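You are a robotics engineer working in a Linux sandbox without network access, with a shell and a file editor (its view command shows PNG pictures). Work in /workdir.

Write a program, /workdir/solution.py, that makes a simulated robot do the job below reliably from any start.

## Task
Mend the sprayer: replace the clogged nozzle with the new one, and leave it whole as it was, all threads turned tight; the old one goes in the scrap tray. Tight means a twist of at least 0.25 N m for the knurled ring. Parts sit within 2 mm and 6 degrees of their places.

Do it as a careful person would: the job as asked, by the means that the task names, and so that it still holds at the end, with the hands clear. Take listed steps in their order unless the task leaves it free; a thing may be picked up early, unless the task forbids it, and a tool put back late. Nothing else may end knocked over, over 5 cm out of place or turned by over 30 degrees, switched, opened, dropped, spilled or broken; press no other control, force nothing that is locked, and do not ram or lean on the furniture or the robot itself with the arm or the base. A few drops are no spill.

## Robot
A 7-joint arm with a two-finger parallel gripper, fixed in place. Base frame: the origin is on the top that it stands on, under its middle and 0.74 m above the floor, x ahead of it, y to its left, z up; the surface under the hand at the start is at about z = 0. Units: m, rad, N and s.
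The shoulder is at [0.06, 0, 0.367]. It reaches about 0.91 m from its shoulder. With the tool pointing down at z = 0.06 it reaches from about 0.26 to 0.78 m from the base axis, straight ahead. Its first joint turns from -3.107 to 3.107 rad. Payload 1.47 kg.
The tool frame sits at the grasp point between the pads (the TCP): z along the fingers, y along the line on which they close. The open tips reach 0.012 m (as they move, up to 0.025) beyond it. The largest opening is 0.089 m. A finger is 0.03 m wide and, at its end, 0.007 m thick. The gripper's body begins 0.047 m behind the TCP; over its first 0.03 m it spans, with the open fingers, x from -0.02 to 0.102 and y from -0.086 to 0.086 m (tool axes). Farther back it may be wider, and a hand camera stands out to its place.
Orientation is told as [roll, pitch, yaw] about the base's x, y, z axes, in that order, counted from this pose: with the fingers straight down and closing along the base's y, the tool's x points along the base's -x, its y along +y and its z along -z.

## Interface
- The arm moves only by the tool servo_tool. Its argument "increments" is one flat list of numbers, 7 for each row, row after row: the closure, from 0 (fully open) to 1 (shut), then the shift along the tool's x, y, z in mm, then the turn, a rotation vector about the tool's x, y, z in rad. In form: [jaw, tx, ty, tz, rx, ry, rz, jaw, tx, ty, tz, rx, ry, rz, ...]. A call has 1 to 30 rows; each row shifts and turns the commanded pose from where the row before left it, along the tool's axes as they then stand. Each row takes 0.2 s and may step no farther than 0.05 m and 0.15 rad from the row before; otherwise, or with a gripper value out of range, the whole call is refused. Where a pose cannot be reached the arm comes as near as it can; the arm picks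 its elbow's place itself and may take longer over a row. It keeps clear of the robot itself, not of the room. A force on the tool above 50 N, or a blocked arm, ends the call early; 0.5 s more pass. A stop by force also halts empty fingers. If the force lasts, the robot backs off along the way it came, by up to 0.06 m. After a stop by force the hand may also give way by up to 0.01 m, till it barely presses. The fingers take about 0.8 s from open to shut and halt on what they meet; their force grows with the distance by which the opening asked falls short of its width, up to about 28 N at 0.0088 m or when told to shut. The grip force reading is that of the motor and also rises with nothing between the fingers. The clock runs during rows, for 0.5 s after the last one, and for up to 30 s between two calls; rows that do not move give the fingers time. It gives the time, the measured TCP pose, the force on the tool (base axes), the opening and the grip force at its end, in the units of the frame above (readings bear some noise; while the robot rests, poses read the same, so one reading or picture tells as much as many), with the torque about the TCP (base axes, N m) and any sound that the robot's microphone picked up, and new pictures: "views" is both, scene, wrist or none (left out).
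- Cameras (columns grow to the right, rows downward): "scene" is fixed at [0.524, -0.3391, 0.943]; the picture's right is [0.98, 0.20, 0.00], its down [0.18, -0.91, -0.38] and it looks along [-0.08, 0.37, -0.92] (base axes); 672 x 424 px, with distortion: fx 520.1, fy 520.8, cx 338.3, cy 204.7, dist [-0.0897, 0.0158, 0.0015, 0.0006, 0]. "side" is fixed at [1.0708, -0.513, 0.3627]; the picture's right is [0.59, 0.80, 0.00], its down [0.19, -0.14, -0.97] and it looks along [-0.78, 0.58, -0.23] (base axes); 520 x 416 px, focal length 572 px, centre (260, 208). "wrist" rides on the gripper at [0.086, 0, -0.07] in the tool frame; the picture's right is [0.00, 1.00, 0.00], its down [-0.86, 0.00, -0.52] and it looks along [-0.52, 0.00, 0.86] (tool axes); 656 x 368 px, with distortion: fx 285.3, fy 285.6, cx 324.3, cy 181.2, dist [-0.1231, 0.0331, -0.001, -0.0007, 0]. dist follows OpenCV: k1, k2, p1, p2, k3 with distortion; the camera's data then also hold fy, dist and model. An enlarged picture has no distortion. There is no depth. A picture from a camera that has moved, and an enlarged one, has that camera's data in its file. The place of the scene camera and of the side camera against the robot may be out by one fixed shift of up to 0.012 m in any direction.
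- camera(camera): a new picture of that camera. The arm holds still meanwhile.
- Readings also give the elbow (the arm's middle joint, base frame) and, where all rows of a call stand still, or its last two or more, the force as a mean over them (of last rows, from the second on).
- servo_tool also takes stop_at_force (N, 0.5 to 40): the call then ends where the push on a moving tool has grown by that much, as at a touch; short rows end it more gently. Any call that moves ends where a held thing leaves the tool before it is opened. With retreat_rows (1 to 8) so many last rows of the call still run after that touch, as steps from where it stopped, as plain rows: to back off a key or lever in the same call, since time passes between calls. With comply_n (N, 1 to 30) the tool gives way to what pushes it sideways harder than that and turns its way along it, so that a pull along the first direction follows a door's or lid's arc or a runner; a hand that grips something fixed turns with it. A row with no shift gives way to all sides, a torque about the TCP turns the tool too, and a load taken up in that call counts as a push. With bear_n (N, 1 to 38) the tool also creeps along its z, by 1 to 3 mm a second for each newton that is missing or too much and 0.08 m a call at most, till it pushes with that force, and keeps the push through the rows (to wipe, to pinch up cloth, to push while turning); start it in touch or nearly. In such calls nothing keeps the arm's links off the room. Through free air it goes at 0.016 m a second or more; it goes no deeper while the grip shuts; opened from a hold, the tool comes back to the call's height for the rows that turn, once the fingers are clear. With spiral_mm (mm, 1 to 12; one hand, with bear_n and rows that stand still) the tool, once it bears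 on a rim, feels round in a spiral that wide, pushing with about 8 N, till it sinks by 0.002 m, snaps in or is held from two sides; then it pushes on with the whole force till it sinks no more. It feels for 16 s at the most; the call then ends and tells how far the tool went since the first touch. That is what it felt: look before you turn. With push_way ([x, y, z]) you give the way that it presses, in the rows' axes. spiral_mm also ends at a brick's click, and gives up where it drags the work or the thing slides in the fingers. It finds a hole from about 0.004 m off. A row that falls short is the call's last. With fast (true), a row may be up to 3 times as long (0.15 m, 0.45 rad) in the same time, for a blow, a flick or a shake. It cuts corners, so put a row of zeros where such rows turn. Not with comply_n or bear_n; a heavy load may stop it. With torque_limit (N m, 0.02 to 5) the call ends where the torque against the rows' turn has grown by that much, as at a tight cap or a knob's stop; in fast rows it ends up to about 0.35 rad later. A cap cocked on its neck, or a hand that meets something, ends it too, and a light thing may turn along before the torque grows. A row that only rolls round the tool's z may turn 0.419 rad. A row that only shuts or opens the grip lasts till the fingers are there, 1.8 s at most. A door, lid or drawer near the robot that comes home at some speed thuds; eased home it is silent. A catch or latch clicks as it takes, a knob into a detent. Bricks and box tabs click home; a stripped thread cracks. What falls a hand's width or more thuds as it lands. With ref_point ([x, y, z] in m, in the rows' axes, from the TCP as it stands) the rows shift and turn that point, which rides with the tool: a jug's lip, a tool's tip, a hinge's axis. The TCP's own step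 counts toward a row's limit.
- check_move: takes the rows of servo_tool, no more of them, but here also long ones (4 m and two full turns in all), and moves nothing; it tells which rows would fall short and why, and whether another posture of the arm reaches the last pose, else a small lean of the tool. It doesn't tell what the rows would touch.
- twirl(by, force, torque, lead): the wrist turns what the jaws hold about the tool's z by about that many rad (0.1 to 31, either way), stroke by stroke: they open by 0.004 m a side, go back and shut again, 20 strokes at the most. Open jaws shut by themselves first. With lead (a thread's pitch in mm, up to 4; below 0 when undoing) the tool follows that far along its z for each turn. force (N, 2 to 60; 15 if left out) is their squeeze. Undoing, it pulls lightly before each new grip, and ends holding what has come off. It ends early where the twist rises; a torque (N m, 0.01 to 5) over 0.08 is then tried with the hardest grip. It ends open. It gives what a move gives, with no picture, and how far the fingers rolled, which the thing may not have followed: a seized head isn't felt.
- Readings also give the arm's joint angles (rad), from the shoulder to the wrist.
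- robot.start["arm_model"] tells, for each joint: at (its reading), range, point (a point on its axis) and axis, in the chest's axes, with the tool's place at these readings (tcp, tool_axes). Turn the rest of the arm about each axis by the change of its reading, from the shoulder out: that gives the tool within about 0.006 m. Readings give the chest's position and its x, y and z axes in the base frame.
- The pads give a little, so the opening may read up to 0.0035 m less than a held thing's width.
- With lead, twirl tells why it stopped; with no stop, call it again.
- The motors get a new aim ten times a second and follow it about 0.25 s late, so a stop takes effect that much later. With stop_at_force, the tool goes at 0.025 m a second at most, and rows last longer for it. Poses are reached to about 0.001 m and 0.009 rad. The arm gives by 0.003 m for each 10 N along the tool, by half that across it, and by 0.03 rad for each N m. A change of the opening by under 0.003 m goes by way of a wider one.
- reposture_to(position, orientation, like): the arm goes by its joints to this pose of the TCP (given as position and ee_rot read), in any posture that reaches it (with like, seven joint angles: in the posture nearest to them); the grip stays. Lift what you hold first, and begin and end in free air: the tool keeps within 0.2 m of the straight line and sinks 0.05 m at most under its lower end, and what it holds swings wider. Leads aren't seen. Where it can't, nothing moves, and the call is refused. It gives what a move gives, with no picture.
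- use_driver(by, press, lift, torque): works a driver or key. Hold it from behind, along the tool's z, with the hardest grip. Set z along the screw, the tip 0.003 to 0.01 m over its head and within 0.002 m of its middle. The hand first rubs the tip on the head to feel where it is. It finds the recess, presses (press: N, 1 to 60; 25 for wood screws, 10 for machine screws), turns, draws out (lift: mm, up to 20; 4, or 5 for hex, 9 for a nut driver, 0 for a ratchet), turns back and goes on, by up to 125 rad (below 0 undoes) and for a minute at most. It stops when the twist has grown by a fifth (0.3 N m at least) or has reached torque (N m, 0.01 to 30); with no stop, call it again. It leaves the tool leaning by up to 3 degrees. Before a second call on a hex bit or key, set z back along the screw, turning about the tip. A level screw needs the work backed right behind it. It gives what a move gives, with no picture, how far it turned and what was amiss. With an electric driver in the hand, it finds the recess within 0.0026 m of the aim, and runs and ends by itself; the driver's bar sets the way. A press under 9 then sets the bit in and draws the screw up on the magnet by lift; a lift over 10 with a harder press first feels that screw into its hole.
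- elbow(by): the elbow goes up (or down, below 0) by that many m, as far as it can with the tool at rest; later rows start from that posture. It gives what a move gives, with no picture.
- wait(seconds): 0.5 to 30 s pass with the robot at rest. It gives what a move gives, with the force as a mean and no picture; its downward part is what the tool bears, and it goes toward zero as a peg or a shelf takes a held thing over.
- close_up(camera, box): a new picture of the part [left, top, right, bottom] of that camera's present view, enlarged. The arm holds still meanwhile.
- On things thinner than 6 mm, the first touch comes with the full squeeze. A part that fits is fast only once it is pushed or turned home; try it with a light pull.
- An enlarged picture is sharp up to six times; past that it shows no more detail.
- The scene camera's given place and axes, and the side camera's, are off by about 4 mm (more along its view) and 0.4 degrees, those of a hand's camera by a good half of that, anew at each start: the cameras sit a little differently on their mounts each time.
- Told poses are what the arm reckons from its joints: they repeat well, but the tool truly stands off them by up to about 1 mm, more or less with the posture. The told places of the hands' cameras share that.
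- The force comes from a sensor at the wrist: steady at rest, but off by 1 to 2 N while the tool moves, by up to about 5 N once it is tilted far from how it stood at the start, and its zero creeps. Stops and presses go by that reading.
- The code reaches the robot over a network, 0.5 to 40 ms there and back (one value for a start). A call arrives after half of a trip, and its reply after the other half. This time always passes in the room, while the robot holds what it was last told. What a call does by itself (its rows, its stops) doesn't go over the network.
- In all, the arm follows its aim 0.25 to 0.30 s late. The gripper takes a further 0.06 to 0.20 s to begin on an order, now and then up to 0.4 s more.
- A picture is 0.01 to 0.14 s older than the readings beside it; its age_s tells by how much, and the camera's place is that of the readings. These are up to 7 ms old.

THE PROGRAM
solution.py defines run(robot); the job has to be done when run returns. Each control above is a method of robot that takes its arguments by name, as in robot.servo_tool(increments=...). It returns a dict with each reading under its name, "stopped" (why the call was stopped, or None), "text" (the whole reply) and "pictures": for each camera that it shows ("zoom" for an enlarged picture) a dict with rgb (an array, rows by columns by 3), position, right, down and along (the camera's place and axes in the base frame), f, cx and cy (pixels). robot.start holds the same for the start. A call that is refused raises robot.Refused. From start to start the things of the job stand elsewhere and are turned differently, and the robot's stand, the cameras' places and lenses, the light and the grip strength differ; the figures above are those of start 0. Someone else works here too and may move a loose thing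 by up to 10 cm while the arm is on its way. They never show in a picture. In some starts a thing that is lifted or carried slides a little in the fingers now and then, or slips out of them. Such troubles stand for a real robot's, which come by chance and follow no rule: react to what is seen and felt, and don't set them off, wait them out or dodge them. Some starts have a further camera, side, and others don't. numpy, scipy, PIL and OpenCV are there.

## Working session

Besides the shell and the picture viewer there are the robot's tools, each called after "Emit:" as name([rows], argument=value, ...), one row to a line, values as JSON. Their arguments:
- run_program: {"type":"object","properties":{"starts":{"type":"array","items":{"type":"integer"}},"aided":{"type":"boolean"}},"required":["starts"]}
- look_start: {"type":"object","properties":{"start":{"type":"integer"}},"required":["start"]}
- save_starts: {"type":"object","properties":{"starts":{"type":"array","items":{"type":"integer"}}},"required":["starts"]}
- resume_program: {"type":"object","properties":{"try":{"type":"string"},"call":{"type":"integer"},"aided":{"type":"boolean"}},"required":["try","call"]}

Start 0 reads:
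time_s: 0.0
position: [0.3904, -0.2483, 0.3681]
ee_rot: [0.0, 0.0, 0.0]
contact_force: [0.0, 0.0, 0.0]
wrist_torque: [0.0, 0.0, 0.0]
opening: 0.0888
finger_force: 0.0
joint angles: [-0.82, -0.215, 0.161, 2.147, 0.037, 1.206, 2.466]
elbow: [0.0579, 0.014, 0.664]
chest position: [-0.0001, 0.0, 0.3669]
chest axes: [[1.0, 0.0, 0.0], [0.0, 1.0, 0.0], [0.0, 0.0, 1.0]]
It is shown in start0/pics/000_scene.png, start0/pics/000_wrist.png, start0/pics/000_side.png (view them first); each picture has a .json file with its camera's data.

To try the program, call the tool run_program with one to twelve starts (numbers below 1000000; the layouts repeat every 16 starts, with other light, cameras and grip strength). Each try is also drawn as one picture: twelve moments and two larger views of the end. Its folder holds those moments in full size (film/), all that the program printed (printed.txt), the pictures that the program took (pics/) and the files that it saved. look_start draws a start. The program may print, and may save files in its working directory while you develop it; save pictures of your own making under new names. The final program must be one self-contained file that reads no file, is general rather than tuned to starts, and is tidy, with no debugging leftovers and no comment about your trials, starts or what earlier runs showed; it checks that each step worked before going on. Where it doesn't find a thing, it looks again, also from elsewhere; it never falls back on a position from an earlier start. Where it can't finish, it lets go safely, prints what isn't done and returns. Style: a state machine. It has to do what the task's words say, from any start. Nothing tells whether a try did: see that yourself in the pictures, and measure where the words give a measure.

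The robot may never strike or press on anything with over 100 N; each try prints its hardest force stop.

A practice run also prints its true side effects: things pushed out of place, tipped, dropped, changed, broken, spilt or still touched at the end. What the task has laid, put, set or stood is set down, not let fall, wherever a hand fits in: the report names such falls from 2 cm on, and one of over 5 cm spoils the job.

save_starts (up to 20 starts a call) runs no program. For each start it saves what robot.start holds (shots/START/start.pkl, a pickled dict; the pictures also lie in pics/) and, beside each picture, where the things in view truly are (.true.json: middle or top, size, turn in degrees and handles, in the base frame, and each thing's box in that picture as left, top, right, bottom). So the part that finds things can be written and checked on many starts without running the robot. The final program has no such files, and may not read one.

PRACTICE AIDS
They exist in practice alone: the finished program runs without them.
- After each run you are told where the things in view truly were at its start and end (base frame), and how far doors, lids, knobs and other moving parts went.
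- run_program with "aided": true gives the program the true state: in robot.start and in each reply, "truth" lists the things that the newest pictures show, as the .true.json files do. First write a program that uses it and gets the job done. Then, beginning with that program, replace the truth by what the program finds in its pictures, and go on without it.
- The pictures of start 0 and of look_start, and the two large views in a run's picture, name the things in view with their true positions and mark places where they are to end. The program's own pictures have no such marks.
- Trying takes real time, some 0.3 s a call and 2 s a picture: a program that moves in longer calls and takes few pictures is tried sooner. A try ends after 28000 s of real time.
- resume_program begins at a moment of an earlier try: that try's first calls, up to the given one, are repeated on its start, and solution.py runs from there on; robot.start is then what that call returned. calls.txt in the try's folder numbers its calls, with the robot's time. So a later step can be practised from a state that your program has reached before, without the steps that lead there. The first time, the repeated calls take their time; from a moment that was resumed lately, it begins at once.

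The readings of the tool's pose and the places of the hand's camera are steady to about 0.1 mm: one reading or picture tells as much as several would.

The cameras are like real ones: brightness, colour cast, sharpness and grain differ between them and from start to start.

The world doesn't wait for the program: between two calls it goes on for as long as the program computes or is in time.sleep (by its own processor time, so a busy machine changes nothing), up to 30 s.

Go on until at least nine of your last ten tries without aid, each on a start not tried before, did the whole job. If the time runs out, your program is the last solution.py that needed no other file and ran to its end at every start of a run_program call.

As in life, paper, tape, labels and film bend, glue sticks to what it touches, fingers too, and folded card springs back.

```bash
cd /workdir; ls -laR . | head -50; for f in start0/pics/*.json; do echo $f; cat $f; echo; done; nproc; free -g; python3 -c "import cv2, numpy, scipy; print(cv2.__version__, numpy.__version__, scipy.__version__)"
```

```text
.:
total 16
drwxr-xr-x  4 agent agent 4096 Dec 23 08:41 .
drwxr-xr-x 22 root  root  4096 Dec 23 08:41 ..
drwxr-xr-x  2 agent agent 4096 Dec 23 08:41 pics
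drwxr-xr-x  3 agent agent 4096 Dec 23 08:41 start0

./pics:
total 8
drwxr-xr-x 2 agent agent 4096 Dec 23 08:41 .
drwxr-xr-x 4 agent agent 4096 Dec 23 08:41 ..

./start0:
total 12
drwxr-xr-x 3 agent agent 4096 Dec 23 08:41 .
drwxr-xr-x 4 agent agent 4096 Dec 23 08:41 ..
drwxr-xr-x 2 agent agent 4096 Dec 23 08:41 pics

./start0/pics:
total 940
drwxr-xr-x 2 agent agent   4096 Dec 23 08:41 .
drwxr-xr-x 3 agent agent   4096 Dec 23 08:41 ..
-rw-r--r-- 1 agent agent    273 Jan  1  1970 000_scene.json
-rw-r--r-- 1 agent agent 319651 Jan  1  1970 000_scene.png
-rw-r--r-- 1 agent agent    196 Jan  1  1970 000_side.json
-rw-r--r-- 1 agent agent 324540 Jan  1  1970 000_side.png
-rw-r--r-- 1 agent agent    274 Jan  1  1970 000_wrist.json
-rw-r--r-- 1 agent agent 287083 Jan  1  1970 000_wrist.png
start0/pics/000_scene.json
{"position": [0.524, -0.3391, 0.943], "right": [0.9802, 0.1979, 0.0], "down": [0.1829, -0.906, -0.3816], "along": [-0.0755, 0.3741, -0.9243], "f": 520.1, "cx": 338.3, "cy": 204.7, "fy": 520.8, "dist": [-0.0897, 0.0158, 0.0015, 0.0006, 0], "model": "radial", "age_s": 0.034}
start0/pics/000_side.json
{"position": [1.0708, -0.513, 0.3627], "right": [0.595, 0.8037, 0.0], "down": [0.1876, -0.1389, -0.9724], "along": [-0.7815, 0.5786, -0.2335], "f": 571.5, "cx": 260.0, "cy": 208.0, "age_s": 0.046}
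start0/pics/000_wrist.json
{"position": [0.304, -0.2478, 0.4387], "right": [0.0002, 1.0, 0.0009], "down": [0.8558, -0.0006, 0.5172], "along": [0.5172, 0.0007, -0.8558], "f": 285.3, "cx": 324.3, "cy": 181.2, "fy": 285.6, "dist": [-0.1231, 0.0331, -0.001, -0.0007, 0], "model": "radial", "age_s": 0.038}
2
               total        used        free      shared  buff/cache   available
Mem:               3           0           3           0           0           3
Swap:              0           0           0
4.12.0 2.3.5 1.16.1
```

View /workdir/start0/pics/000_scene.png

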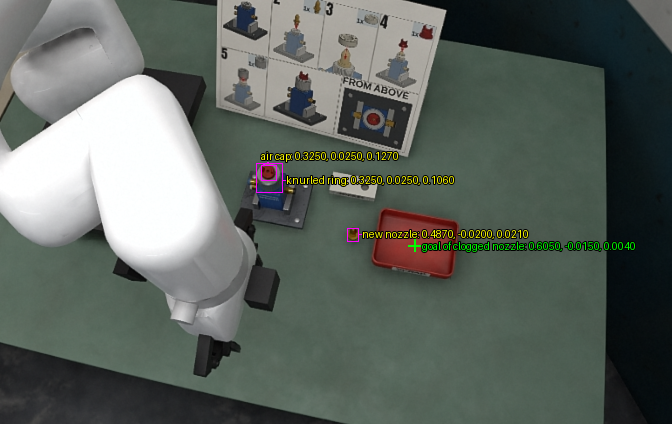

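View /workdir/start0/pics/000_wrist.png

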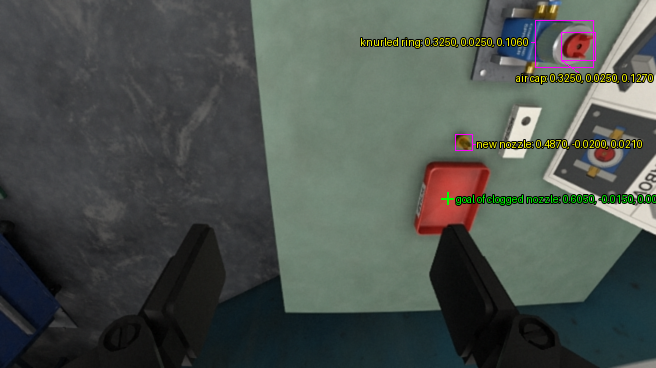

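View /workdir/start0/pics/000_side.png

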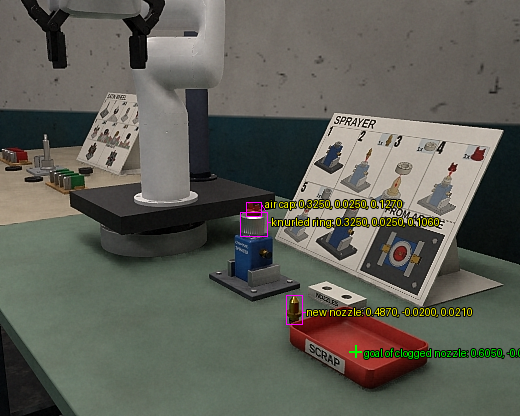

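Emit:
save_starts(starts=[0,1,2,3,4,5,6,7,8,9,10,11,12,13,14,15])

```text
shots/0: start.pkl, pics/000_scene.true.json, pics/000_wrist.true.json, pics/000_side.true.json
shots/1: start.pkl, pics/000_scene.true.json, pics/000_wrist.true.json, pics/000_side.true.json
shots/2: start.pkl, pics/000_scene.true.json, pics/000_wrist.true.json, pics/000_side.true.json
shots/3: start.pkl, pics/000_scene.true.json, pics/000_wrist.true.json, pics/000_side.true.json
shots/4: start.pkl, pics/000_scene.true.json, pics/000_wrist.true.json, pics/000_side.true.json
shots/5: start.pkl, pics/000_scene.true.json, pics/000_wrist.true.json, pics/000_side.true.json
shots/6: start.pkl, pics/000_scene.true.json, pics/000_wrist.true.json, pics/000_side.true.json
shots/7: start.pkl, pics/000_scene.true.json, pics/000_wrist.true.json, pics/000_side.true.json
shots/8: start.pkl, pics/000_scene.true.json, pics/000_wrist.true.json, pics/000_side.true.json
shots/9: start.pkl, pics/000_scene.true.json, pics/000_wrist.true.json, pics/000_side.true.json
shots/10: start.pkl, pics/000_scene.true.json, pics/000_wrist.true.json, pics/000_side.true.json
shots/11: start.pkl, pics/000_scene.true.json, pics/000_wrist.true.json, pics/000_side.true.json
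shots/12: start.pkl, pics/000_scene.true.json, pics/000_wrist.true.json, pics/000_side.true.json
shots/13: start.pkl, pics/000_scene.true.json, pics/000_wrist.true.json, pics/000_side.true.json
shots/14: start.pkl, pics/000_scene.true.json, pics/000_wrist.true.json, pics/000_side.true.json
shots/15: start.pkl, pics/000_scene.true.json, pics/000_wrist.true.json, pics/000_side.true.json
```

```bash
cd /workdir; cat > solution.py <<'EOF'
import numpy as np
from PIL import Image
def run(robot):
    s = robot.start
    for k, v in s.items():
        if k != 'pictures':
            print(k, v)
    print([m for m in dir(robot) if not m.startswith('_')])
    def cu(cam, box, name):
        r = robot.close_up(camera=cam, box=box)
        p = r['pictures']['zoom']
        print(name, {k: v for k, v in p.items() if k != 'rgb'}, p['rgb'].shape, r['text'])
        Image.fromarray(p['rgb']).save(name + '.png')
    cu('scene', [210, 0, 450, 160], 'card')
    cu('scene', [210, 0, 330, 80], 'card_a')
    cu('scene', [320, 0, 440, 80], 'card_b')
    cu('scene', [210, 50, 330, 130], 'card_c')
    cu('scene', [320, 70, 440, 160], 'card_d')
    cu('side', [270, 100, 510, 310], 'card_side')
    cu('side', [200, 190, 310, 305], 'spr_side')
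    cu('side', [270, 270, 380, 340], 'noz_side')
    cu('scene', [230, 150, 330, 235], 'spr_scene')
EOF
```

```text
(no output)
```

Emit:
run_program(starts=[0], aided=true)

```text
start 0: the program ran to its end; ended at 1 s after 9 calls; force stops 0; side effects: none; picture: runs/002_start0/film.png
truly, at the start (base frame, m): new nozzle middle [0.487, -0.02, 0.021], turned -143.0 degrees; air cap middle [0.325, 0.025, 0.127], turned 0.0 degrees; knurled ring middle [0.325, 0.025, 0.106], turned 0.0 degrees; scrap tray top [0.605, -0.015, 0.004], turned 0.0 degrees
truly, at the end (base frame, m): new nozzle middle [0.487, -0.02, 0.021], turned -143.0 degrees; air cap middle [0.325, 0.025, 0.127], turned 0.0 degrees; knurled ring middle [0.325, 0.025, 0.106], turned 0.0 degrees; clogged nozzle middle [0.325, 0.025, 0.107], turned 0.0 degrees; scrap tray top [0.605, -0.015, 0.004], turned 0.0 degrees
ge_s': 0.041} (422, 672, 3) 2.57 times; it has an f, cx and cy of its own
card_a {'position': array([ 0.524 , -0.3391,  0.943 ]), 'right': array([0.9802, 0.1979, 0.    ]), 'down': array([ 0.1829, -0.906 , -0.3816]), 'along': array([-0.0755,  0.3741, -0.9243]), 'f': 2625.3, 'cx': 687.7, 'cy': 1054.8, 'age_s': 0.035} (422, 672, 3) 5.05 times; it has an f, cx and cy of its own
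card_b {'position': array([ 0.524 , -0.3391,  0.943 ]), 'right': array([0.9802, 0.1979, 0.    ]), 'down': array([ 0.1829, -0.906 , -0.3816]), 'along': array([-0.0755,  0.3741, -0.9243]), 'f': 2644.6, 'cx': 120.2, 'cy': 1059.5, 'age_s': 0.028} (422, 672, 3) 5.08 times; it has an f, cx and cy of its own
card_c {'position': array([ 0.524 , -0.3391,  0.943 ]), 'right': array([0.9802, 0.1979, 0.    ]), 'down': array([ 0.1829, -0.906 , -0.3816]), 'along': array([-0.0755,  0.3741, -0.9243]), 'f': 2675.7, 'cx': 692.2, 'cy': 806.9, 'age_s': 0.032} (422, 672, 3) 5.14 times; it has an f, cx and cy of its own
card_d {'position': array([ 0.524 , -0.3391,  0.943 ]), 'right': array([0.9802, 0.1979, 0.    ]), 'down': array([ 0.1829, -0.906 , -0.3816]), 'along': array([-0.0755,  0.3741, -0.9243]), 'f': 2408.4, 'cx': 140.9, 'cy': 629.3, 'age_s': 0.016} (422, 672, 3) 4.63 times; it has an f, cx and cy of its own
card_side {'position': array([ 1.0708, -0.513 ,  0.3627]), 'right': array([0.595 , 0.8037, 0.    ]), 'down': array([ 0.1876, -0.1389, -0.9724]), 'along': array([-0.7815,  0.5786, -0.2335]), 'f': 1132.1, 'cx': 5.0, 'cy': 213.9, 'age_s': 0.022} (416, 520, 3) 1.98 times; it has an f, cx and cy of its own
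spr_side {'position': array([ 1.0708, -0.513 ,  0.3627]), 'right': array([0.595 , 0.8037, 0.    ]), 'down': array([ 0.1876, -0.1389, -0.9724]), 'along': array([-0.7815,  0.5786, -0.2335]), 'f': 2067.2, 'cx': 278.1, 'cy': 65.1, 'age_s': 0.018} (416, 520, 3) 3.62 times; it has an f, cx and cy of its own
noz_side {'position': array([ 1.0708, -0.513 ,  0.3627]), 'right': array([0.595 , 0.8037, 0.    ]), 'down': array([ 0.1876, -0.1389, -0.9724]), 'along': array([-0.7815,  0.5786, -0.2335]), 'f': 2701.5, 'cx': -47.3, 'cy': -250.5, 'age_s': 0.035} (416, 520, 3) 4.73 times; it has an f, cx and cy of its own
spr_scene {'position': array([ 0.524 , -0.3391,  0.943 ]), 'right': array([0.9802, 0.1979, 0.    ]), 'down': array([ 0.1829, -0.906 , -0.3816]), 'along': array([-0.0755,  0.3741, -0.9243]), 'f': 2576.7, 'cx': 626.3, 'cy': 272.1, 'age_s': 0.017} (422, 672, 3) 4.95 times; it has an f, cx and cy of its own
```

```bash
cd /workdir; ls -R runs | head -60; cat runs/002_start0/printed.txt | head -40; cat shots/0/pics/000_scene.true.json
```

```text
runs:
002_start0

runs/002_start0:
calls.txt
card.png
card_a.png
card_b.png
card_c.png
card_d.png
card_side.png
film
film.png
noz_side.png
pics
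printed.txt
solution.py
spr_scene.png
spr_side.png

runs/002_start0/film:
00_0s.png
01_0s.png
02_0s.png
03_0s.png
04_0s.png
05_0s.png
06_1s.png
07_1s.png
08_1s.png
09_1s.png
10_1s.png
11_1s.png

runs/002_start0/pics:
000_scene.json
000_scene.png
000_side.json
000_side.png
000_wrist.json
000_wrist.png
001_zoom.json
001_zoom.png
002_zoom.json
002_zoom.png
003_zoom.json
003_zoom.png
004_zoom.json
004_zoom.png
005_zoom.json
005_zoom.png
006_zoom.json
006_zoom.png
007_zoom.json
007_zoom.png
008_zoom.json
008_zoom.png
009_zoom.json
009_zoom.png
stopped None
text time_s: 0.0
position: [0.3904, -0.2483, 0.3681]
ee_rot: [0.0, 0.0, 0.0]
contact_force: [0.0, 0.0, 0.0]
wrist_torque: [0.0, 0.0, 0.0]
opening: 0.0888
finger_force: 0.0
joint angles: [-0.82, -0.215, 0.161, 2.147, 0.037, 1.206, 2.466]
elbow: [0.0579, 0.014, 0.664]
chest position: [-0.0001, 0.0, 0.3669]
chest axes: [[1.0, 0.0, 0.0], [0.0, 1.0, 0.0], [0.0, 0.0, 1.0]]
time_s 0.0
position [0.3904, -0.2483, 0.3681]
ee_rot [0.0, 0.0, 0.0]
contact_force [0.0, 0.0, 0.0]
wrist_torque [0.0, 0.0, 0.0]
opening 0.0888
finger_force 0.0
joint angles [-0.82, -0.215, 0.161, 2.147, 0.037, 1.206, 2.466]
elbow [0.0579, 0.014, 0.664]
chest position [-0.0001, 0.0, 0.3669]
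chest axes [[1.0, 0.0, 0.0], [0.0, 1.0, 0.0], [0.0, 0.0, 1.0]]
truth [{'name': 'new nozzle', 'centre': [0.487, -0.02, 0.021], 'size': [0.022, 0.022, 0.042], 'yaw': -143.0, 'tilt': 0, 'foot_top_z': [0.0, 0.042]}, {'name': 'air cap', 'centre': [0.325, 0.025, 0.127], 'size': [0.033, 0.033, 0.026], 'yaw': 0.0, 'tilt': 0, 'foot_top_z': [0.114, 0.14]}, {'name': 'knurled ring', 'centre': [0.325, 0.025, 0.106], 'size': [0.045, 0.045, 0.031], 'yaw': 0.0, 'tilt': 0, 'foot_top_z': [0.091, 0.122]}, {'name': 'scrap tray', 'top': [0.605, -0.015, 0.004], 'size': [0.144, 0.104], 'yaw': 0.0}]
arm_model {'at': [-0.82013, -0.2145, 0.16109, 2.14675, 0.03665, 1.2069, 2.46598], 'range': [[-3.05433, 3.05433], [-2.02458, 2.05949], [-3.05433, 3.05433], [-0.05236, 3.15905], [-3.05433, 3.05433], [-1.65806, 3.10669], [-3.05433, 3.05433]], 'point': [[0.06, 0.0, 0.0], [0.06, 0.0, 0.0], [0.0175, 0.0456, 0.2863], [0.0582, 0.0143, 0.2974], [0.3312, -0.2009, 0.2478], [0.3312, -0.2009, 0.2478], [0.3905, -0.2485, 0.1508]], 'axis': [[0.0, 0.0, 1.0], [0.7313, 0.6821, 0.0], [-0.1452, 0.1556, 0.9771], [0.615, 0.7878, -0.0341], [0.7291, -0.5845, -0.356], [0.6256, 0.7802, 0.0001], [0.0, 0.0001, -1.0]], 'slides': [False, False, False, False, False, False, False], 'tcp': [0.3905, -0.2484, 0.001], 'tool_axes': [[-1.0, 0.0003, 0.0], [0.0003, 1.0, 0.0001], [0.0, 0.0001, -1.0]]}
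['Refused', 'start']
card {'position': array([ 0.524 , -0.3391,  0.943 ]), 'right': array([0.9802, 0.1979, 0.    ]), 'down': array([ 0.1829, -0.906 , -0.3816]), 'along': array([-0.0755,  0.3741, -0.9243]), 'f': 1337.1, 'cx': 358.1, 'cy': 537.2, 'age_s': 0.041} (422, 672, 3) 2.57 times; it has an f, cx and cy of its own
card_a {'position': array([ 0.524 , -0.3391,  0.943 ]), 'right': array([0.9802, 0.1979, 0.    ]), 'down': array([ 0.1829, -0.906 , -0.3816]), 'along': array([-0.0755,  0.3741, -0.9243]), 'f': 2625.3, 'cx': 687.7, 'cy': 1054.8, 'age_s': 0.035} (422, 672, 3) 5.05 times; it has an f, cx and cy of its own
card_b {'position': array([ 0.524 , -0.3391,  0.943 ]), 'right': array([0.9802, 0.1979, 0.    ]), 'down': array([ 0.1829, -0.906 , -0.3816]), 'along': array([-0.0755,  0.3741, -0.9243]), 'f': 2644.6, 'cx': 120.2, 'cy': 1059.5, 'age_s': 0.028} (422, 672, 3) 5.08 times; it has an f, cx and cy of its own
card_c {'position': array([ 0.524 , -0.3391,  0.943 ]), 'right': array([0.9802, 0.1979, 0.    ]), 'down': array([ 0.1829, -0.906 , -0.3816]), 'along': array([-0.0755,  0.3741, -0.9243]), 'f': 2675.7, 'cx': 692.2, 'cy': 806.9, 'age_s': 0.032} (422, 672, 3) 5.14 times; it has an f, cx and cy of its own
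card_d {'position': array([ 0.524 , -0.3391,  0.943 ]), 'right': array([0.9802, 0.1979, 0.    ]), 'down': array([ 0.1829, -0.906 , -0.3816]), 'along': array([-0.0755,  0.3741, -0.9243]), 'f': 2408.4, 'cx': 140.9, 'cy': 629.3, 'age_s': 0.016} (422, 672, 3) 4.63 times; it has an f, cx and cy of its own
card_side {'position': array([ 1.0708, -0.513 ,  0.3627]), 'right': array([0.595 , 0.8037, 0.    ]), 'down': array([ 0.1876, -0.1389, -0.9724]), 'along': array([-0.7815,  0.5786, -0.2335]), 'f': 1132.1, 'cx': 5.0, 'cy': 213.9, 'age_s': 0.022} (416, 520, 3) 1.98 times; it has an f, cx and cy of its own
spr_side {'position': array([ 1.0708, -0.513 ,  0.3627]), 'right': array([0.595 , 0.8037, 0.    ]), 'down': array([ 0.1876, -0.1389, -0.9724]), 'along': array([-0.7815,  0.5786, -0.2335]), 'f': 2067.2, 'cx': 278.1, 'cy': 65.1, 'age_s': 0.018} (416, 520, 3) 3.62 times; it has an f, cx and cy of its own
noz_side {'position': array([ 1.0708, -0.513 ,  0.3627]), 'right': array([0.595 , 0.8037, 0.    ]), 'down': array([ 0.1876, -0.1389, -0.9724]), 'along': array([-0.7815,  0.5786, -0.2335]), 'f': 2701.5, 'cx': -47.3, 'cy': -250.5, 'age_s': 0.035} (416, 520, 3) 4.73 times; it has an f, cx and cy of its own
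spr_scene {'position': array([ 0.524 , -0.3391,  0.943 ]), 'right': array([0.9802, 0.1979, 0.    ]), 'down': array([ 0.1829, -0.906 , -0.3816]), 'along': array([-0.0755,  0.3741, -0.9243]), 'f': 2576.7, 'cx': 626.3, 'cy': 272.1, 'age_s': 0.017} (422, 672, 3) 4.95 times; it has an f, cx and cy of its own
{"time_s": 0.0, "things": [{"name": "new nozzle", "centre": [0.487, -0.02, 0.021], "size": [0.022, 0.022, 0.042], "yaw": -143.0, "tilt": 0, "foot_top_z": [0.0, 0.042], "box": [347, 228, 358, 241]}, {"name": "air cap", "centre": [0.325, 0.025, 0.127], "size": [0.033, 0.033, 0.026], "yaw": 0.0, "tilt": 0, "foot_top_z": [0.114, 0.14], "box": [261, 165, 276, 180]}, {"name": "knurled ring", "centre": [0.325, 0.025, 0.106], "size": [0.045, 0.045, 0.031], "yaw": 0.0, "tilt": 0, "foot_top_z": [0.091, 0.122], "box": [256, 163, 282, 192]}, {"name": "scrap tray", "top": [0.605, -0.015, 0.004], "size": [0.144, 0.104], "yaw": 0.0}]}
```

View /workdir/runs/002_start0/card.png

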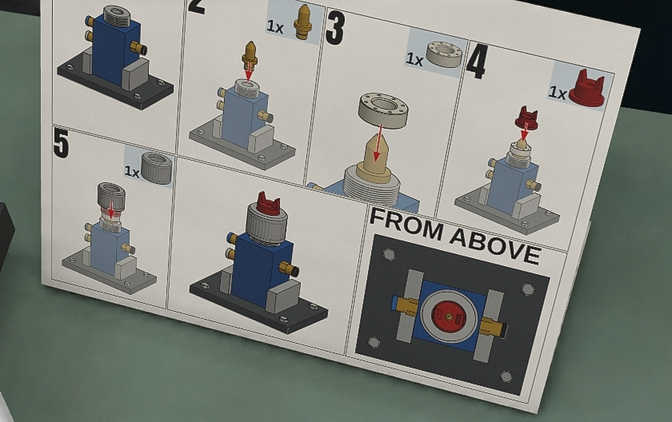

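```bash
cd /workdir/runs/002_start0; python3 -c "
from PIL import Image
ims=[Image.open(f'card_{c}.png') for c in 'abcd']
W=Image.new('RGB',(1344,844))
for i,m in enumerate(ims): W.paste(m,((i%2)*672,(i//2)*422))
W.save('/tmp/m.png')
ims=[Image.open(f'{c}.png') for c in ['card_side','spr_side','noz_side','spr_scene']]
W=Image.new('RGB',(1200,844))
for i,m in enumerate(ims): W.paste(m,((i%2)*520,(i//2)*422))
W.save('/tmp/m2.png')
"
```

```text
(no output)
```

View /tmp/m.png

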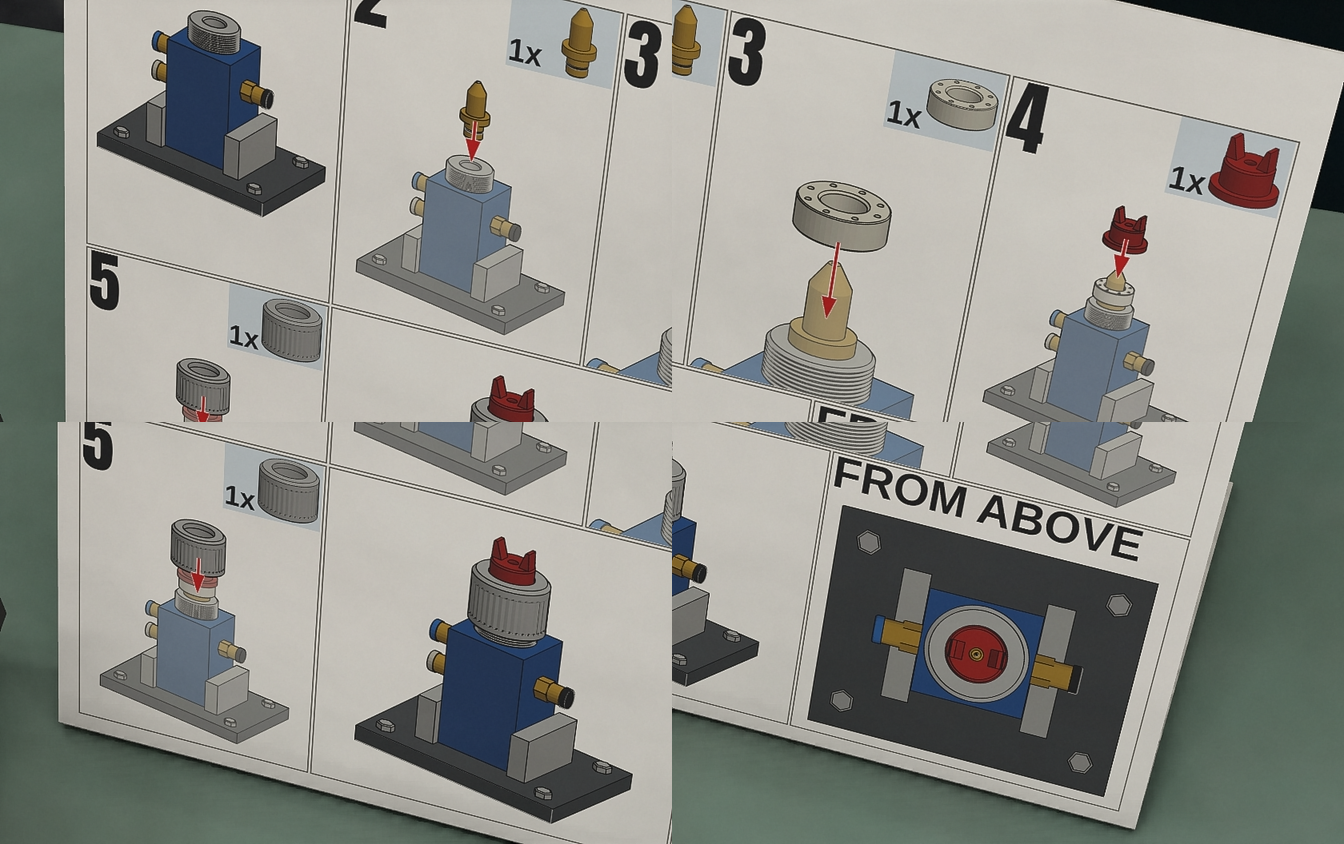

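View /tmp/m2.png

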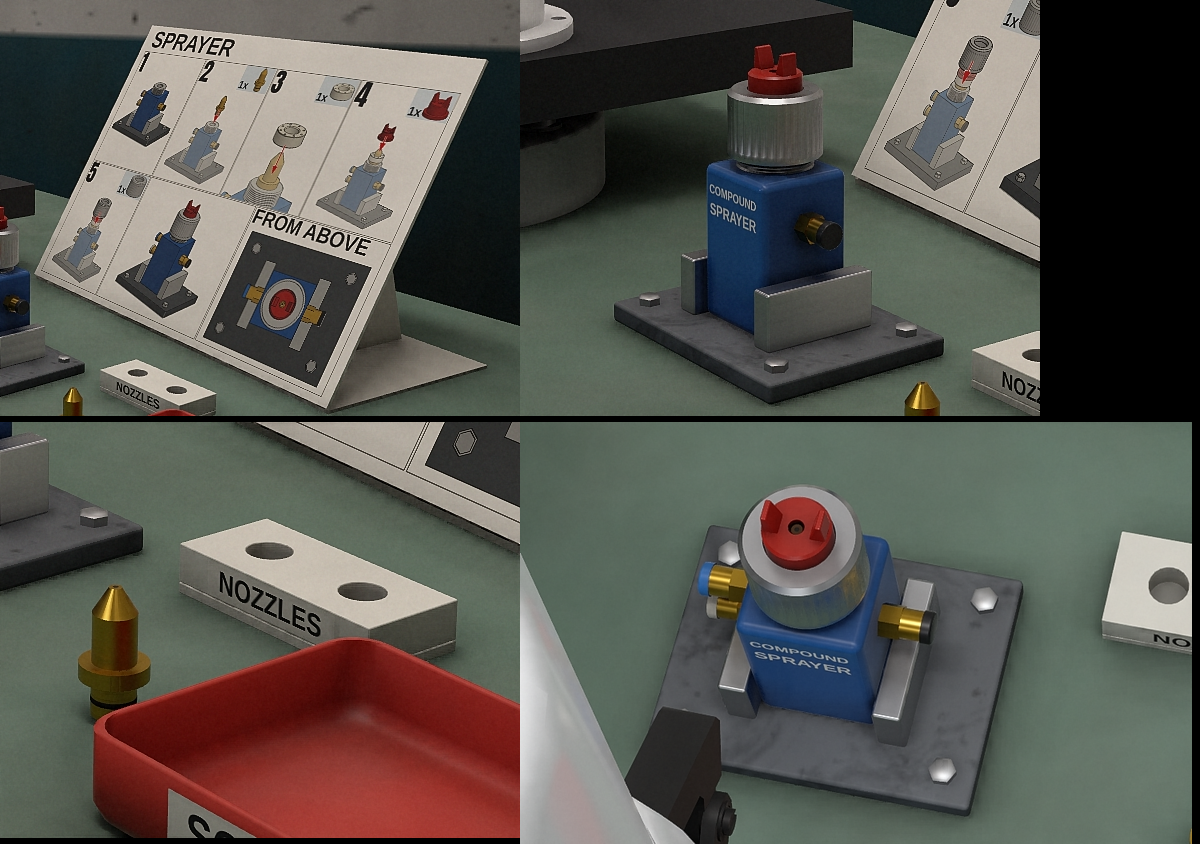

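```bash
cd /workdir; python3 -c "
import pickle, json, glob
from PIL import Image
for s in range(16):
    st=pickle.load(open(f'shots/{s}/start.pkl','rb'))
    print(s, st['position'], st['ee_rot'], list(st['pictures']), st['joint angles'], st['chest position'], [ (k,p['rgb'].shape,p['f'],p['position']) for k,p in st['pictures'].items()])
    seen={}
    for f in glob.glob(f'shots/{s}/pics/*.true.json'):
        for t in json.load(open(f))['things']:
            seen[t['name']]={k:v for k,v in t.items() if k not in ('box','name')}
    for k,v in seen.items(): print('    ',k,v)
for cam in ['scene','wrist','side']:
  for half in range(2):
    W=Image.new('RGB',(672*3,424*3))
    for i in range(8):
        s=half*8+i
        try: W.paste(Image.open(f'shots/{s}/pics/000_{cam}.png'),((i%3)*672,(i//3)*424))
        except Exception as e: print(e)
    W.save(f'/tmp/{cam}{half}.png')
"
```

```text
0 [0.3904, -0.2483, 0.3681] [0.0, 0.0, 0.0] ['scene', 'wrist', 'side'] [-0.82, -0.215, 0.161, 2.147, 0.037, 1.206, 2.466] [-0.0001, 0.0, 0.3669] [('scene', (424, 672, 3), 520.1, array([ 0.524 , -0.3391,  0.943 ])), ('wrist', (368, 656, 3), 285.3, array([ 0.304 , -0.2478,  0.4387])), ('side', (416, 520, 3), 571.5, array([ 1.0708, -0.513 ,  0.3627]))]
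     new nozzle {'centre': [0.487, -0.02, 0.021], 'size': [0.022, 0.022, 0.042], 'yaw': -143.0, 'tilt': 0, 'foot_top_z': [0.0, 0.042]}
     air cap {'centre': [0.325, 0.025, 0.127], 'size': [0.033, 0.033, 0.026], 'yaw': 0.0, 'tilt': 0, 'foot_top_z': [0.114, 0.14]}
     knurled ring {'centre': [0.325, 0.025, 0.106], 'size': [0.045, 0.045, 0.031], 'yaw': 0.0, 'tilt': 0, 'foot_top_z': [0.091, 0.122]}
     scrap tray {'top': [0.605, -0.015, 0.004], 'size': [0.144, 0.104], 'yaw': 0.0}
1 [0.3759, 0.3798, 0.3783] [0.002, 0.0, -0.005] ['scene', 'wrist', 'side'] [0.754, 0.054, 0.126, 1.831, -0.007, 1.257, -2.255] [-0.0, -0.0002, 0.3673] [('scene', (424, 672, 3), 538.7, array([ 0.411 , -0.3014,  1.3005])), ('wrist', (368, 656, 3), 285.3, array([0.2904, 0.3795, 0.4491])), ('side', (416, 520, 3), 558.4, array([ 1.0426, -0.42  ,  0.3662]))]
     new nozzle {'centre': [0.464, 0.233, 0.01], 'size': [0.022, 0.022, 0.042], 'yaw': 175.0, 'tilt': 104, 'foot_top_z': [-0.009, 0.029]}
     air cap {'centre': [0.325, 0.075, 0.127], 'size': [0.033, 0.033, 0.026], 'yaw': 0.0, 'tilt': 0, 'foot_top_z': [0.114, 0.14]}
     knurled ring {'centre': [0.325, 0.075, 0.106], 'size': [0.045, 0.045, 0.031], 'yaw': 0.0, 'tilt': 0, 'foot_top_z': [0.091, 0.122]}
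     scrap tray {'top': [0.605, 0.035, 0.004], 'size': [0.144, 0.104], 'yaw': 0.0}
     leaflet {'centre': [0.337, 0.383, 0.133], 'size': [0.42, 0.193, 0.265], 'yaw': -12.0, 'tilt': 0, 'foot_top_z': [0.0, 0.265]}
     nozzle block {'centre': [0.492, 0.171, 0.009], 'size': [0.09, 0.04, 0.018], 'yaw': 15.0, 'tilt': 0, 'foot_top_z': [0.0, 0.018]}
2 [0.3357, 0.1429, 0.4129] [0.0, -0.002, -0.005] ['scene', 'wrist', 'side'] [1.038, -0.646, -0.408, 2.313, -0.244, 1.438, -2.398] [-0.0002, -0.0002, 0.3669] [('scene', (424, 672, 3), 395.4, array([ 0.6395, -0.2385,  0.967 ])), ('wrist', (368, 656, 3), 285.3, array([0.2489, 0.143 , 0.4833])), ('side', (416, 520, 3), 547.9, array([ 1.1755, -0.4612,  0.4546]))]
     new nozzle {'centre': [0.554, 0.141, 0.021], 'size': [0.022, 0.022, 0.042], 'yaw': 135.0, 'tilt': 0, 'foot_top_z': [0.0, 0.042]}
     air cap {'centre': [0.425, 0.025, 0.127], 'size': [0.033, 0.033, 0.026], 'yaw': 0.0, 'tilt': 0, 'foot_top_z': [0.114, 0.14]}
     knurled ring {'centre': [0.425, 0.025, 0.106], 'size': [0.045, 0.045, 0.031], 'yaw': 0.0, 'tilt': 0, 'foot_top_z': [0.091, 0.122]}
     scrap tray {'top': [0.705, -0.015, 0.004], 'size': [0.144, 0.104], 'yaw': 0.0}
     leaflet {'centre': [0.499, 0.281, 0.133], 'size': [0.42, 0.193, 0.265], 'yaw': -2.0, 'tilt': 0, 'foot_top_z': [0.0, 0.265]}
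3 [0.4614, 0.0366, 0.3588] [-0.002, 0.0, -0.003] ['scene', 'wrist', 'side'] [1.55, -0.794, -1.117, 2.15, -0.703, 1.449, -2.449] [-0.0, 0.0001, 0.3669] [('scene', (424, 672, 3), 538.7, array([0.5149, 0.2015, 1.0034])), ('wrist', (368, 656, 3), 285.3, array([0.3761, 0.036 , 0.4293])), ('side', (416, 520, 3), 571.5, array([ 1.1759, -0.2311,  0.4786]))]
     new nozzle {'centre': [0.527, 0.25, 0.021], 'size': [0.022, 0.022, 0.042], 'yaw': 156.0, 'tilt': 0, 'foot_top_z': [0.0, 0.042]}
     air cap {'centre': [0.375, 0.125, 0.127], 'size': [0.033, 0.033, 0.026], 'yaw': 0.0, 'tilt': 0, 'foot_top_z': [0.114, 0.14]}
     knurled ring {'centre': [0.375, 0.125, 0.106], 'size': [0.045, 0.045, 0.031], 'yaw': 0.0, 'tilt': 0, 'foot_top_z': [0.091, 0.122]}
     clogged nozzle {'centre': [0.375, 0.125, 0.107], 'size': [0.022, 0.022, 0.042], 'yaw': 0.0, 'tilt': 0, 'foot_top_z': [0.086, 0.128]}
     scrap tray {'centre': [0.655, 0.085, 0.014], 'size': [0.15, 0.11, 0.028], 'yaw': 0.0, 'tilt': 0, 'foot_top_z': [0.0, 0.028]}
     nozzle block {'centre': [0.52, 0.18, 0.009], 'size': [0.09, 0.04, 0.018], 'yaw': 0.0, 'tilt': 0, 'foot_top_z': [0.0, 0.018]}
4 [0.4334, 0.109, 0.335] [-0.002, -0.002, -0.002] ['scene', 'wrist', 'side'] [1.604, -0.709, -1.08, 2.26, -0.637, 1.321, -2.314] [0.0, -0.0, 0.3669] [('scene', (424, 672, 3), 470.6, array([ 0.7921, -0.1611,  0.9554])), ('wrist', (368, 656, 3), 285.3, array([0.3484, 0.1089, 0.4055])), ('side', (416, 520, 3), 530.7, array([ 1.2412, -0.3246,  0.464 ]))]
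     new nozzle {'centre': [0.59, 0.048, 0.021], 'size': [0.022, 0.022, 0.042], 'yaw': -21.0, 'tilt': 0, 'foot_top_z': [0.0, 0.042]}
     air cap {'centre': [0.475, 0.075, 0.127], 'size': [0.033, 0.033, 0.026], 'yaw': 0.0, 'tilt': 0, 'foot_top_z': [0.114, 0.14]}
     knurled ring {'centre': [0.475, 0.075, 0.106], 'size': [0.045, 0.045, 0.031], 'yaw': 0.0, 'tilt': 0, 'foot_top_z': [0.091, 0.122]}
     scrap tray {'top': [0.755, 0.035, 0.004], 'size': [0.144, 0.104], 'yaw': 0.0}
     leaflet {'centre': [0.427, 0.356, 0.133], 'size': [0.42, 0.193, 0.265], 'yaw': 7.0, 'tilt': 0, 'foot_top_z': [0.0, 0.265]}
     nozzle block {'centre': [0.62, 0.13, 0.009], 'size': [0.09, 0.04, 0.018], 'yaw': 0.0, 'tilt': 0, 'foot_top_z': [0.0, 0.018]}
5 [0.4289, 0.3181, 0.3542] [0.0, 0.0, -0.002] ['scene', 'wrist', 'side'] [0.602, 0.042, 0.112, 1.915, -0.005, 1.187, -2.424] [0.0, 0.0001, 0.3672] [('scene', (424, 672, 3), 408.7, array([ 0.3671, -0.2652,  0.9708])), ('wrist', (368, 656, 3), 285.3, array([0.3439, 0.3185, 0.4247])), ('side', (416, 520, 3), 571.5, array([ 1.0433, -0.4953,  0.4253]))]
     new nozzle {'centre': [0.265, 0.001, 0.021], 'size': [0.022, 0.022, 0.042], 'yaw': -55.0, 'tilt': 0, 'foot_top_z': [0.0, 0.042]}
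     air cap {'centre': [0.325, 0.125, 0.127], 'size': [0.033, 0.033, 0.026], 'yaw': 0.0, 'tilt': 0, 'foot_top_z': [0.114, 0.14]}
     knurled ring {'centre': [0.325, 0.125, 0.106], 'size': [0.045, 0.045, 0.031], 'yaw': 0.0, 'tilt': 0, 'foot_top_z': [0.091, 0.122]}
     clogged nozzle {'centre': [0.325, 0.125, 0.107], 'size': [0.022, 0.022, 0.042], 'yaw': 0.0, 'tilt': 0, 'foot_top_z': [0.086, 0.128]}
     scrap tray {'top': [0.605, 0.085, 0.004], 'size': [0.144, 0.104], 'yaw': 0.0}
     leaflet {'centre': [0.394, 0.406, 0.133], 'size': [0.42, 0.193, 0.265], 'yaw': -10.0, 'tilt': 0, 'foot_top_z': [0.0, 0.265]}
     nozzle block {'centre': [0.47, 0.18, 0.009], 'size': [0.09, 0.04, 0.018], 'yaw': 0.0, 'tilt': 0, 'foot_top_z': [0.0, 0.018]}
6 [0.3658, -0.0329, 0.4253] [0.0, 0.0, 0.0] ['scene', 'wrist', 'side'] [-1.321, -0.955, 0.737, 2.239, 0.585, 1.688, 2.379] [0.0, -0.0001, 0.3669] [('scene', (424, 672, 3), 538.7, array([ 0.5301, -0.032 ,  0.9995])), ('wrist', (368, 656, 3), 285.3, array([ 0.2802, -0.0318,  0.4957])), ('side', (416, 520, 3), 571.5, array([-0.1151, -0.4646,  0.4905]))]
     new nozzle {'centre': [0.407, 0.001, 0.021], 'size': [0.022, 0.022, 0.042], 'yaw': 89.0, 'tilt': 0, 'foot_top_z': [0.0, 0.042]}
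     air cap {'centre': [0.325, 0.075, 0.127], 'size': [0.033, 0.033, 0.026], 'yaw': 0.0, 'tilt': 0, 'foot_top_z': [0.114, 0.14]}
     knurled ring {'centre': [0.325, 0.075, 0.106], 'size': [0.045, 0.045, 0.031], 'yaw': 0.0, 'tilt': 0, 'foot_top_z': [0.091, 0.122]}
     scrap tray {'top': [0.605, 0.035, 0.004], 'size': [0.144, 0.104], 'yaw': 0.0}
7 [0.4178, -0.2251, 0.3511] [0.0, 0.0, -0.002] ['scene', 'wrist', 'side'] [-0.744, -0.175, 0.171, 2.155, 0.033, 1.157, 2.555] [-0.0001, 0.0, 0.367] [('scene', (424, 672, 3), 538.7, array([ 0.3954, -0.0948,  1.023 ])), ('wrist', (368, 656, 3), 285.3, array([ 0.332 , -0.2235,  0.422 ])), ('side', (416, 520, 3), 571.5, array([ 1.1294, -0.3766,  0.4239]))]
     new nozzle {'centre': [0.453, 0.048, 0.021], 'size': [0.022, 0.022, 0.042], 'yaw': 133.0, 'tilt': 0, 'foot_top_z': [0.0, 0.042]}
     air cap {'centre': [0.325, 0.125, 0.127], 'size': [0.033, 0.033, 0.026], 'yaw': 0.0, 'tilt': 0, 'foot_top_z': [0.114, 0.14]}
     knurled ring {'centre': [0.325, 0.125, 0.106], 'size': [0.045, 0.045, 0.031], 'yaw': 0.0, 'tilt': 0, 'foot_top_z': [0.091, 0.122]}
     scrap tray {'top': [0.605, 0.085, 0.004], 'size': [0.144, 0.104], 'yaw': 0.0}
8 [0.1819, -0.3663, 0.3399] [0.0, 0.0, 0.0] ['scene', 'wrist', 'side'] [-1.335, -0.288, 0.077, 2.299, 0.024, 1.129, 1.871] [-0.0001, -0.0, 0.3671] [('scene', (424, 672, 3), 473.9, array([ 0.2099, -0.4916,  0.9395])), ('wrist', (368, 656, 3), 285.3, array([ 0.0953, -0.3666,  0.4107])), ('side', (416, 520, 3), 571.5, array([ 0.3522, -1.3968,  0.4864]))]
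     new nozzle {'centre': [0.336, -0.228, 0.021], 'size': [0.022, 0.022, 0.042], 'yaw': -14.0, 'tilt': 0, 'foot_top_z': [0.0, 0.042]}
     air cap {'centre': [0.283, -0.177, 0.127], 'size': [0.033, 0.033, 0.026], 'yaw': -45.0, 'tilt': 0, 'foot_top_z': [0.114, 0.14]}
     knurled ring {'centre': [0.283, -0.177, 0.106], 'size': [0.045, 0.045, 0.031], 'yaw': -45.0, 'tilt': 0, 'foot_top_z': [0.091, 0.122]}
     scrap tray {'centre': [0.453, -0.403, 0.014], 'size': [0.15, 0.11, 0.028], 'yaw': -45.0, 'tilt': 0, 'foot_top_z': [0.0, 0.028]}
     nozzle block {'centre': [0.424, -0.24, 0.009], 'size': [0.09, 0.04, 0.018], 'yaw': -45.0, 'tilt': 0, 'foot_top_z': [0.0, 0.018]}
9 [0.4605, -0.0747, 0.3377] [-0.002, -0.002, -0.002] ['scene', 'wrist', 'side'] [-0.929, -0.281, 0.686, 2.234, 0.194, 1.133, 2.798] [0.0001, -0.0001, 0.3671] [('scene', (424, 672, 3), 520.3, array([0.5507, 0.0629, 1.0029])), ('wrist', (368, 656, 3), 285.3, array([ 0.3753, -0.0755,  0.4081])), ('side', (416, 520, 3), 571.5, array([ 1.1617, -0.4005,  0.442 ]))]
     new nozzle {'centre': [0.457, -0.011, 0.021], 'size': [0.022, 0.022, 0.042], 'yaw': -164.0, 'tilt': 0, 'foot_top_z': [0.0, 0.042]}
     air cap {'centre': [0.375, 0.025, 0.127], 'size': [0.033, 0.033, 0.026], 'yaw': 0.0, 'tilt': 0, 'foot_top_z': [0.114, 0.14]}
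     knurled ring {'centre': [0.375, 0.025, 0.106], 'size': [0.045, 0.045, 0.031], 'yaw': 0.0, 'tilt': 0, 'foot_top_z': [0.091, 0.122]}
     clogged nozzle {'centre': [0.375, 0.025, 0.107], 'size': [0.022, 0.022, 0.042], 'yaw': 0.0, 'tilt': 0, 'foot_top_z': [0.086, 0.128]}
     scrap tray {'centre': [0.655, -0.015, 0.014], 'size': [0.15, 0.11, 0.028], 'yaw': 0.0, 'tilt': 0, 'foot_top_z': [0.0, 0.028]}
     nozzle block {'centre': [0.52, 0.08, 0.009], 'size': [0.09, 0.04, 0.018], 'yaw': 0.0, 'tilt': 0, 'foot_top_z': [0.0, 0.018]}
10 [0.3125, -0.2991, 0.4105] [0.0, 0.0, 0.0] ['scene', 'wrist', 'side'] [-0.967, -0.298, 0.084, 2.105, 0.024, 1.333, 2.25] [-0.0001, 0.0, 0.3672] [('scene', (424, 672, 3), 500.1, array([ 0.4525, -0.3224,  1.0193])), ('wrist', (368, 656, 3), 285.3, array([ 0.2267, -0.3   ,  0.481 ])), ('side', (416, 520, 3), 568.9, array([ 1.1585, -0.4174,  0.3803]))]
     new nozzle {'centre': [0.445, -0.082, 0.021], 'size': [0.022, 0.022, 0.042], 'yaw': 11.0, 'tilt': 0, 'foot_top_z': [0.0, 0.042]}
     air cap {'centre': [0.325, 0.025, 0.127], 'size': [0.033, 0.033, 0.026], 'yaw': 0.0, 'tilt': 0, 'foot_top_z': [0.114, 0.14]}
     knurled ring {'centre': [0.325, 0.025, 0.106], 'size': [0.045, 0.045, 0.031], 'yaw': 0.0, 'tilt': 0, 'foot_top_z': [0.091, 0.122]}
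     scrap tray {'top': [0.605, -0.015, 0.004], 'size': [0.144, 0.104], 'yaw': 0.0}
11 [0.4086, 0.1872, 0.3383] [0.0, 0.0, 0.0] ['scene', 'wrist', 'side'] [1.223, -0.326, -0.663, 2.267, -0.218, 1.145, -2.463] [-0.0, 0.0001, 0.3669] [('scene', (424, 672, 3), 475.9, array([ 0.2971, -0.144 ,  0.9803])), ('wrist', (368, 656, 3), 285.3, array([0.3219, 0.1868, 0.4084])), ('side', (416, 520, 3), 550.3, array([ 1.0951, -0.4778,  0.4196]))]
     new nozzle {'centre': [0.224, -0.095, 0.021], 'size': [0.022, 0.022, 0.042], 'yaw': 90.0, 'tilt': 0, 'foot_top_z': [0.0, 0.042]}
     air cap {'centre': [0.325, -0.025, 0.127], 'size': [0.033, 0.033, 0.026], 'yaw': 0.0, 'tilt': 0, 'foot_top_z': [0.114, 0.14]}
     knurled ring {'centre': [0.325, -0.025, 0.106], 'size': [0.045, 0.045, 0.031], 'yaw': 0.0, 'tilt': 0, 'foot_top_z': [0.091, 0.122]}
     scrap tray {'top': [0.605, -0.065, 0.004], 'size': [0.144, 0.104], 'yaw': 0.0}
     leaflet {'centre': [0.367, 0.203, 0.133], 'size': [0.42, 0.193, 0.265], 'yaw': -3.0, 'tilt': 0, 'foot_top_z': [0.0, 0.265]}
     nozzle block {'centre': [0.47, 0.03, 0.009], 'size': [0.09, 0.04, 0.018], 'yaw': 0.0, 'tilt': 0, 'foot_top_z': [0.0, 0.018]}
12 [0.4519, 0.077, 0.3237] [0.0, 0.0, 0.0] ['scene', 'wrist', 'side'] [1.548, -0.668, -1.14, 2.25, -0.63, 1.274, -2.424] [0.0, 0.0001, 0.3669] [('scene', (424, 672, 3), 533.6, array([ 0.7429, -0.1088,  1.0102])), ('wrist', (368, 656, 3), 285.3, array([0.3661, 0.0759, 0.3942])), ('side', (416, 520, 3), 556.1, array([ 1.3301, -0.2361,  0.3967]))]
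     new nozzle {'centre': [0.541, 0.004, 0.021], 'size': [0.022, 0.022, 0.042], 'yaw': 146.0, 'tilt': 0, 'foot_top_z': [0.0, 0.042]}
     air cap {'centre': [0.475, 0.125, 0.127], 'size': [0.033, 0.033, 0.026], 'yaw': 0.0, 'tilt': 0, 'foot_top_z': [0.114, 0.14]}
     knurled ring {'centre': [0.475, 0.125, 0.106], 'size': [0.045, 0.045, 0.031], 'yaw': 0.0, 'tilt': 0, 'foot_top_z': [0.091, 0.122]}
     scrap tray {'centre': [0.755, 0.085, 0.014], 'size': [0.15, 0.11, 0.028], 'yaw': 0.0, 'tilt': 0, 'foot_top_z': [0.0, 0.028]}
     leaflet {'centre': [0.42, 0.361, 0.133], 'size': [0.42, 0.193, 0.265], 'yaw': 2.0, 'tilt': 0, 'foot_top_z': [0.0, 0.265]}
     nozzle block {'centre': [0.62, 0.18, 0.009], 'size': [0.09, 0.04, 0.018], 'yaw': 0.0, 'tilt': 0, 'foot_top_z': [0.0, 0.018]}
13 [0.4279, -0.1768, 0.3359] [-0.002, 0.0, 0.0] ['scene', 'wrist', 'side'] [-1.052, -0.25, 0.56, 2.236, 0.147, 1.122, 2.573] [0.0, -0.0001, 0.367] [('scene', (424, 672, 3), 500.9, array([ 0.7377, -0.289 ,  0.9405])), ('wrist', (368, 656, 3), 285.3, array([ 0.342 , -0.1779,  0.4064])), ('side', (416, 520, 3), 571.5, array([ 1.0838, -0.5729,  0.4416]))]
     new nozzle {'centre': [0.353, 0.094, 0.021], 'size': [0.022, 0.022, 0.042], 'yaw': -109.0, 'tilt': 0, 'foot_top_z': [0.0, 0.042]}
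     air cap {'centre': [0.375, -0.025, 0.127], 'size': [0.033, 0.033, 0.026], 'yaw': 0.0, 'tilt': 0, 'foot_top_z': [0.114, 0.14]}
     knurled ring {'centre': [0.375, -0.025, 0.106], 'size': [0.045, 0.045, 0.031], 'yaw': 0.0, 'tilt': 0, 'foot_top_z': [0.091, 0.122]}
     clogged nozzle {'centre': [0.375, -0.025, 0.107], 'size': [0.022, 0.022, 0.042], 'yaw': 0.0, 'tilt': 0, 'foot_top_z': [0.086, 0.128]}
     scrap tray {'centre': [0.655, -0.065, 0.014], 'size': [0.15, 0.11, 0.028], 'yaw': 0.0, 'tilt': 0, 'foot_top_z': [0.0, 0.028]}
     nozzle block {'centre': [0.52, 0.03, 0.009], 'size': [0.09, 0.04, 0.018], 'yaw': 0.0, 'tilt': 0, 'foot_top_z': [0.0, 0.018]}
14 [0.3303, -0.2312, 0.3262] [0.0, 0.0, 0.0] ['scene', 'wrist', 'side'] [-0.906, -0.391, 0.18, 2.421, 0.077, 1.107, 2.367] [0.0001, 0.0, 0.367] [('scene', (424, 672, 3), 473.7, array([0.3731, 0.0549, 0.9866])), ('wrist', (368, 656, 3), 285.3, array([ 0.2449, -0.2302,  0.3969])), ('side', (416, 520, 3), 571.5, array([-0.1509, -0.8076,  0.6448]))]
     new nozzle {'centre': [0.52, 0.063, 0.021], 'size': [0.022, 0.022, 0.042], 'yaw': 175.0, 'tilt': 0, 'foot_top_z': [0.0, 0.042]}
     air cap {'centre': [0.375, 0.075, 0.127], 'size': [0.033, 0.033, 0.026], 'yaw': 0.0, 'tilt': 0, 'foot_top_z': [0.114, 0.14]}
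     knurled ring {'centre': [0.375, 0.075, 0.106], 'size': [0.045, 0.045, 0.031], 'yaw': 0.0, 'tilt': 0, 'foot_top_z': [0.091, 0.122]}
     scrap tray {'top': [0.655, 0.035, 0.004], 'size': [0.144, 0.104], 'yaw': 0.0}
15 [0.4063, -0.2211, 0.3318] [0.0, 0.0, 0.0] ['scene', 'wrist', 'side'] [-0.695, -0.197, 0.119, 2.236, 0.026, 1.101, 2.553] [-0.0001, 0.0, 0.367] [('scene', (424, 672, 3), 510.8, array([ 0.5648, -0.2322,  0.9726])), ('wrist', (368, 656, 3), 285.3, array([ 0.3201, -0.2207,  0.4023])), ('side', (416, 520, 3), 571.5, array([ 1.0973, -0.422 ,  0.3711]))]
     new nozzle {'centre': [0.436, -0.033, 0.021], 'size': [0.022, 0.022, 0.042], 'yaw': 18.0, 'tilt': 0, 'foot_top_z': [0.0, 0.042]}
     air cap {'centre': [0.275, 0.075, 0.127], 'size': [0.033, 0.033, 0.026], 'yaw': 0.0, 'tilt': 0, 'foot_top_z': [0.114, 0.14]}
     knurled ring {'centre': [0.275, 0.075, 0.106], 'size': [0.045, 0.045, 0.031], 'yaw': 0.0, 'tilt': 0, 'foot_top_z': [0.091, 0.122]}
     scrap tray {'centre': [0.555, 0.035, 0.014], 'size': [0.15, 0.11, 0.028], 'yaw': 0.0, 'tilt': 0, 'foot_top_z': [0.0, 0.028]}
```

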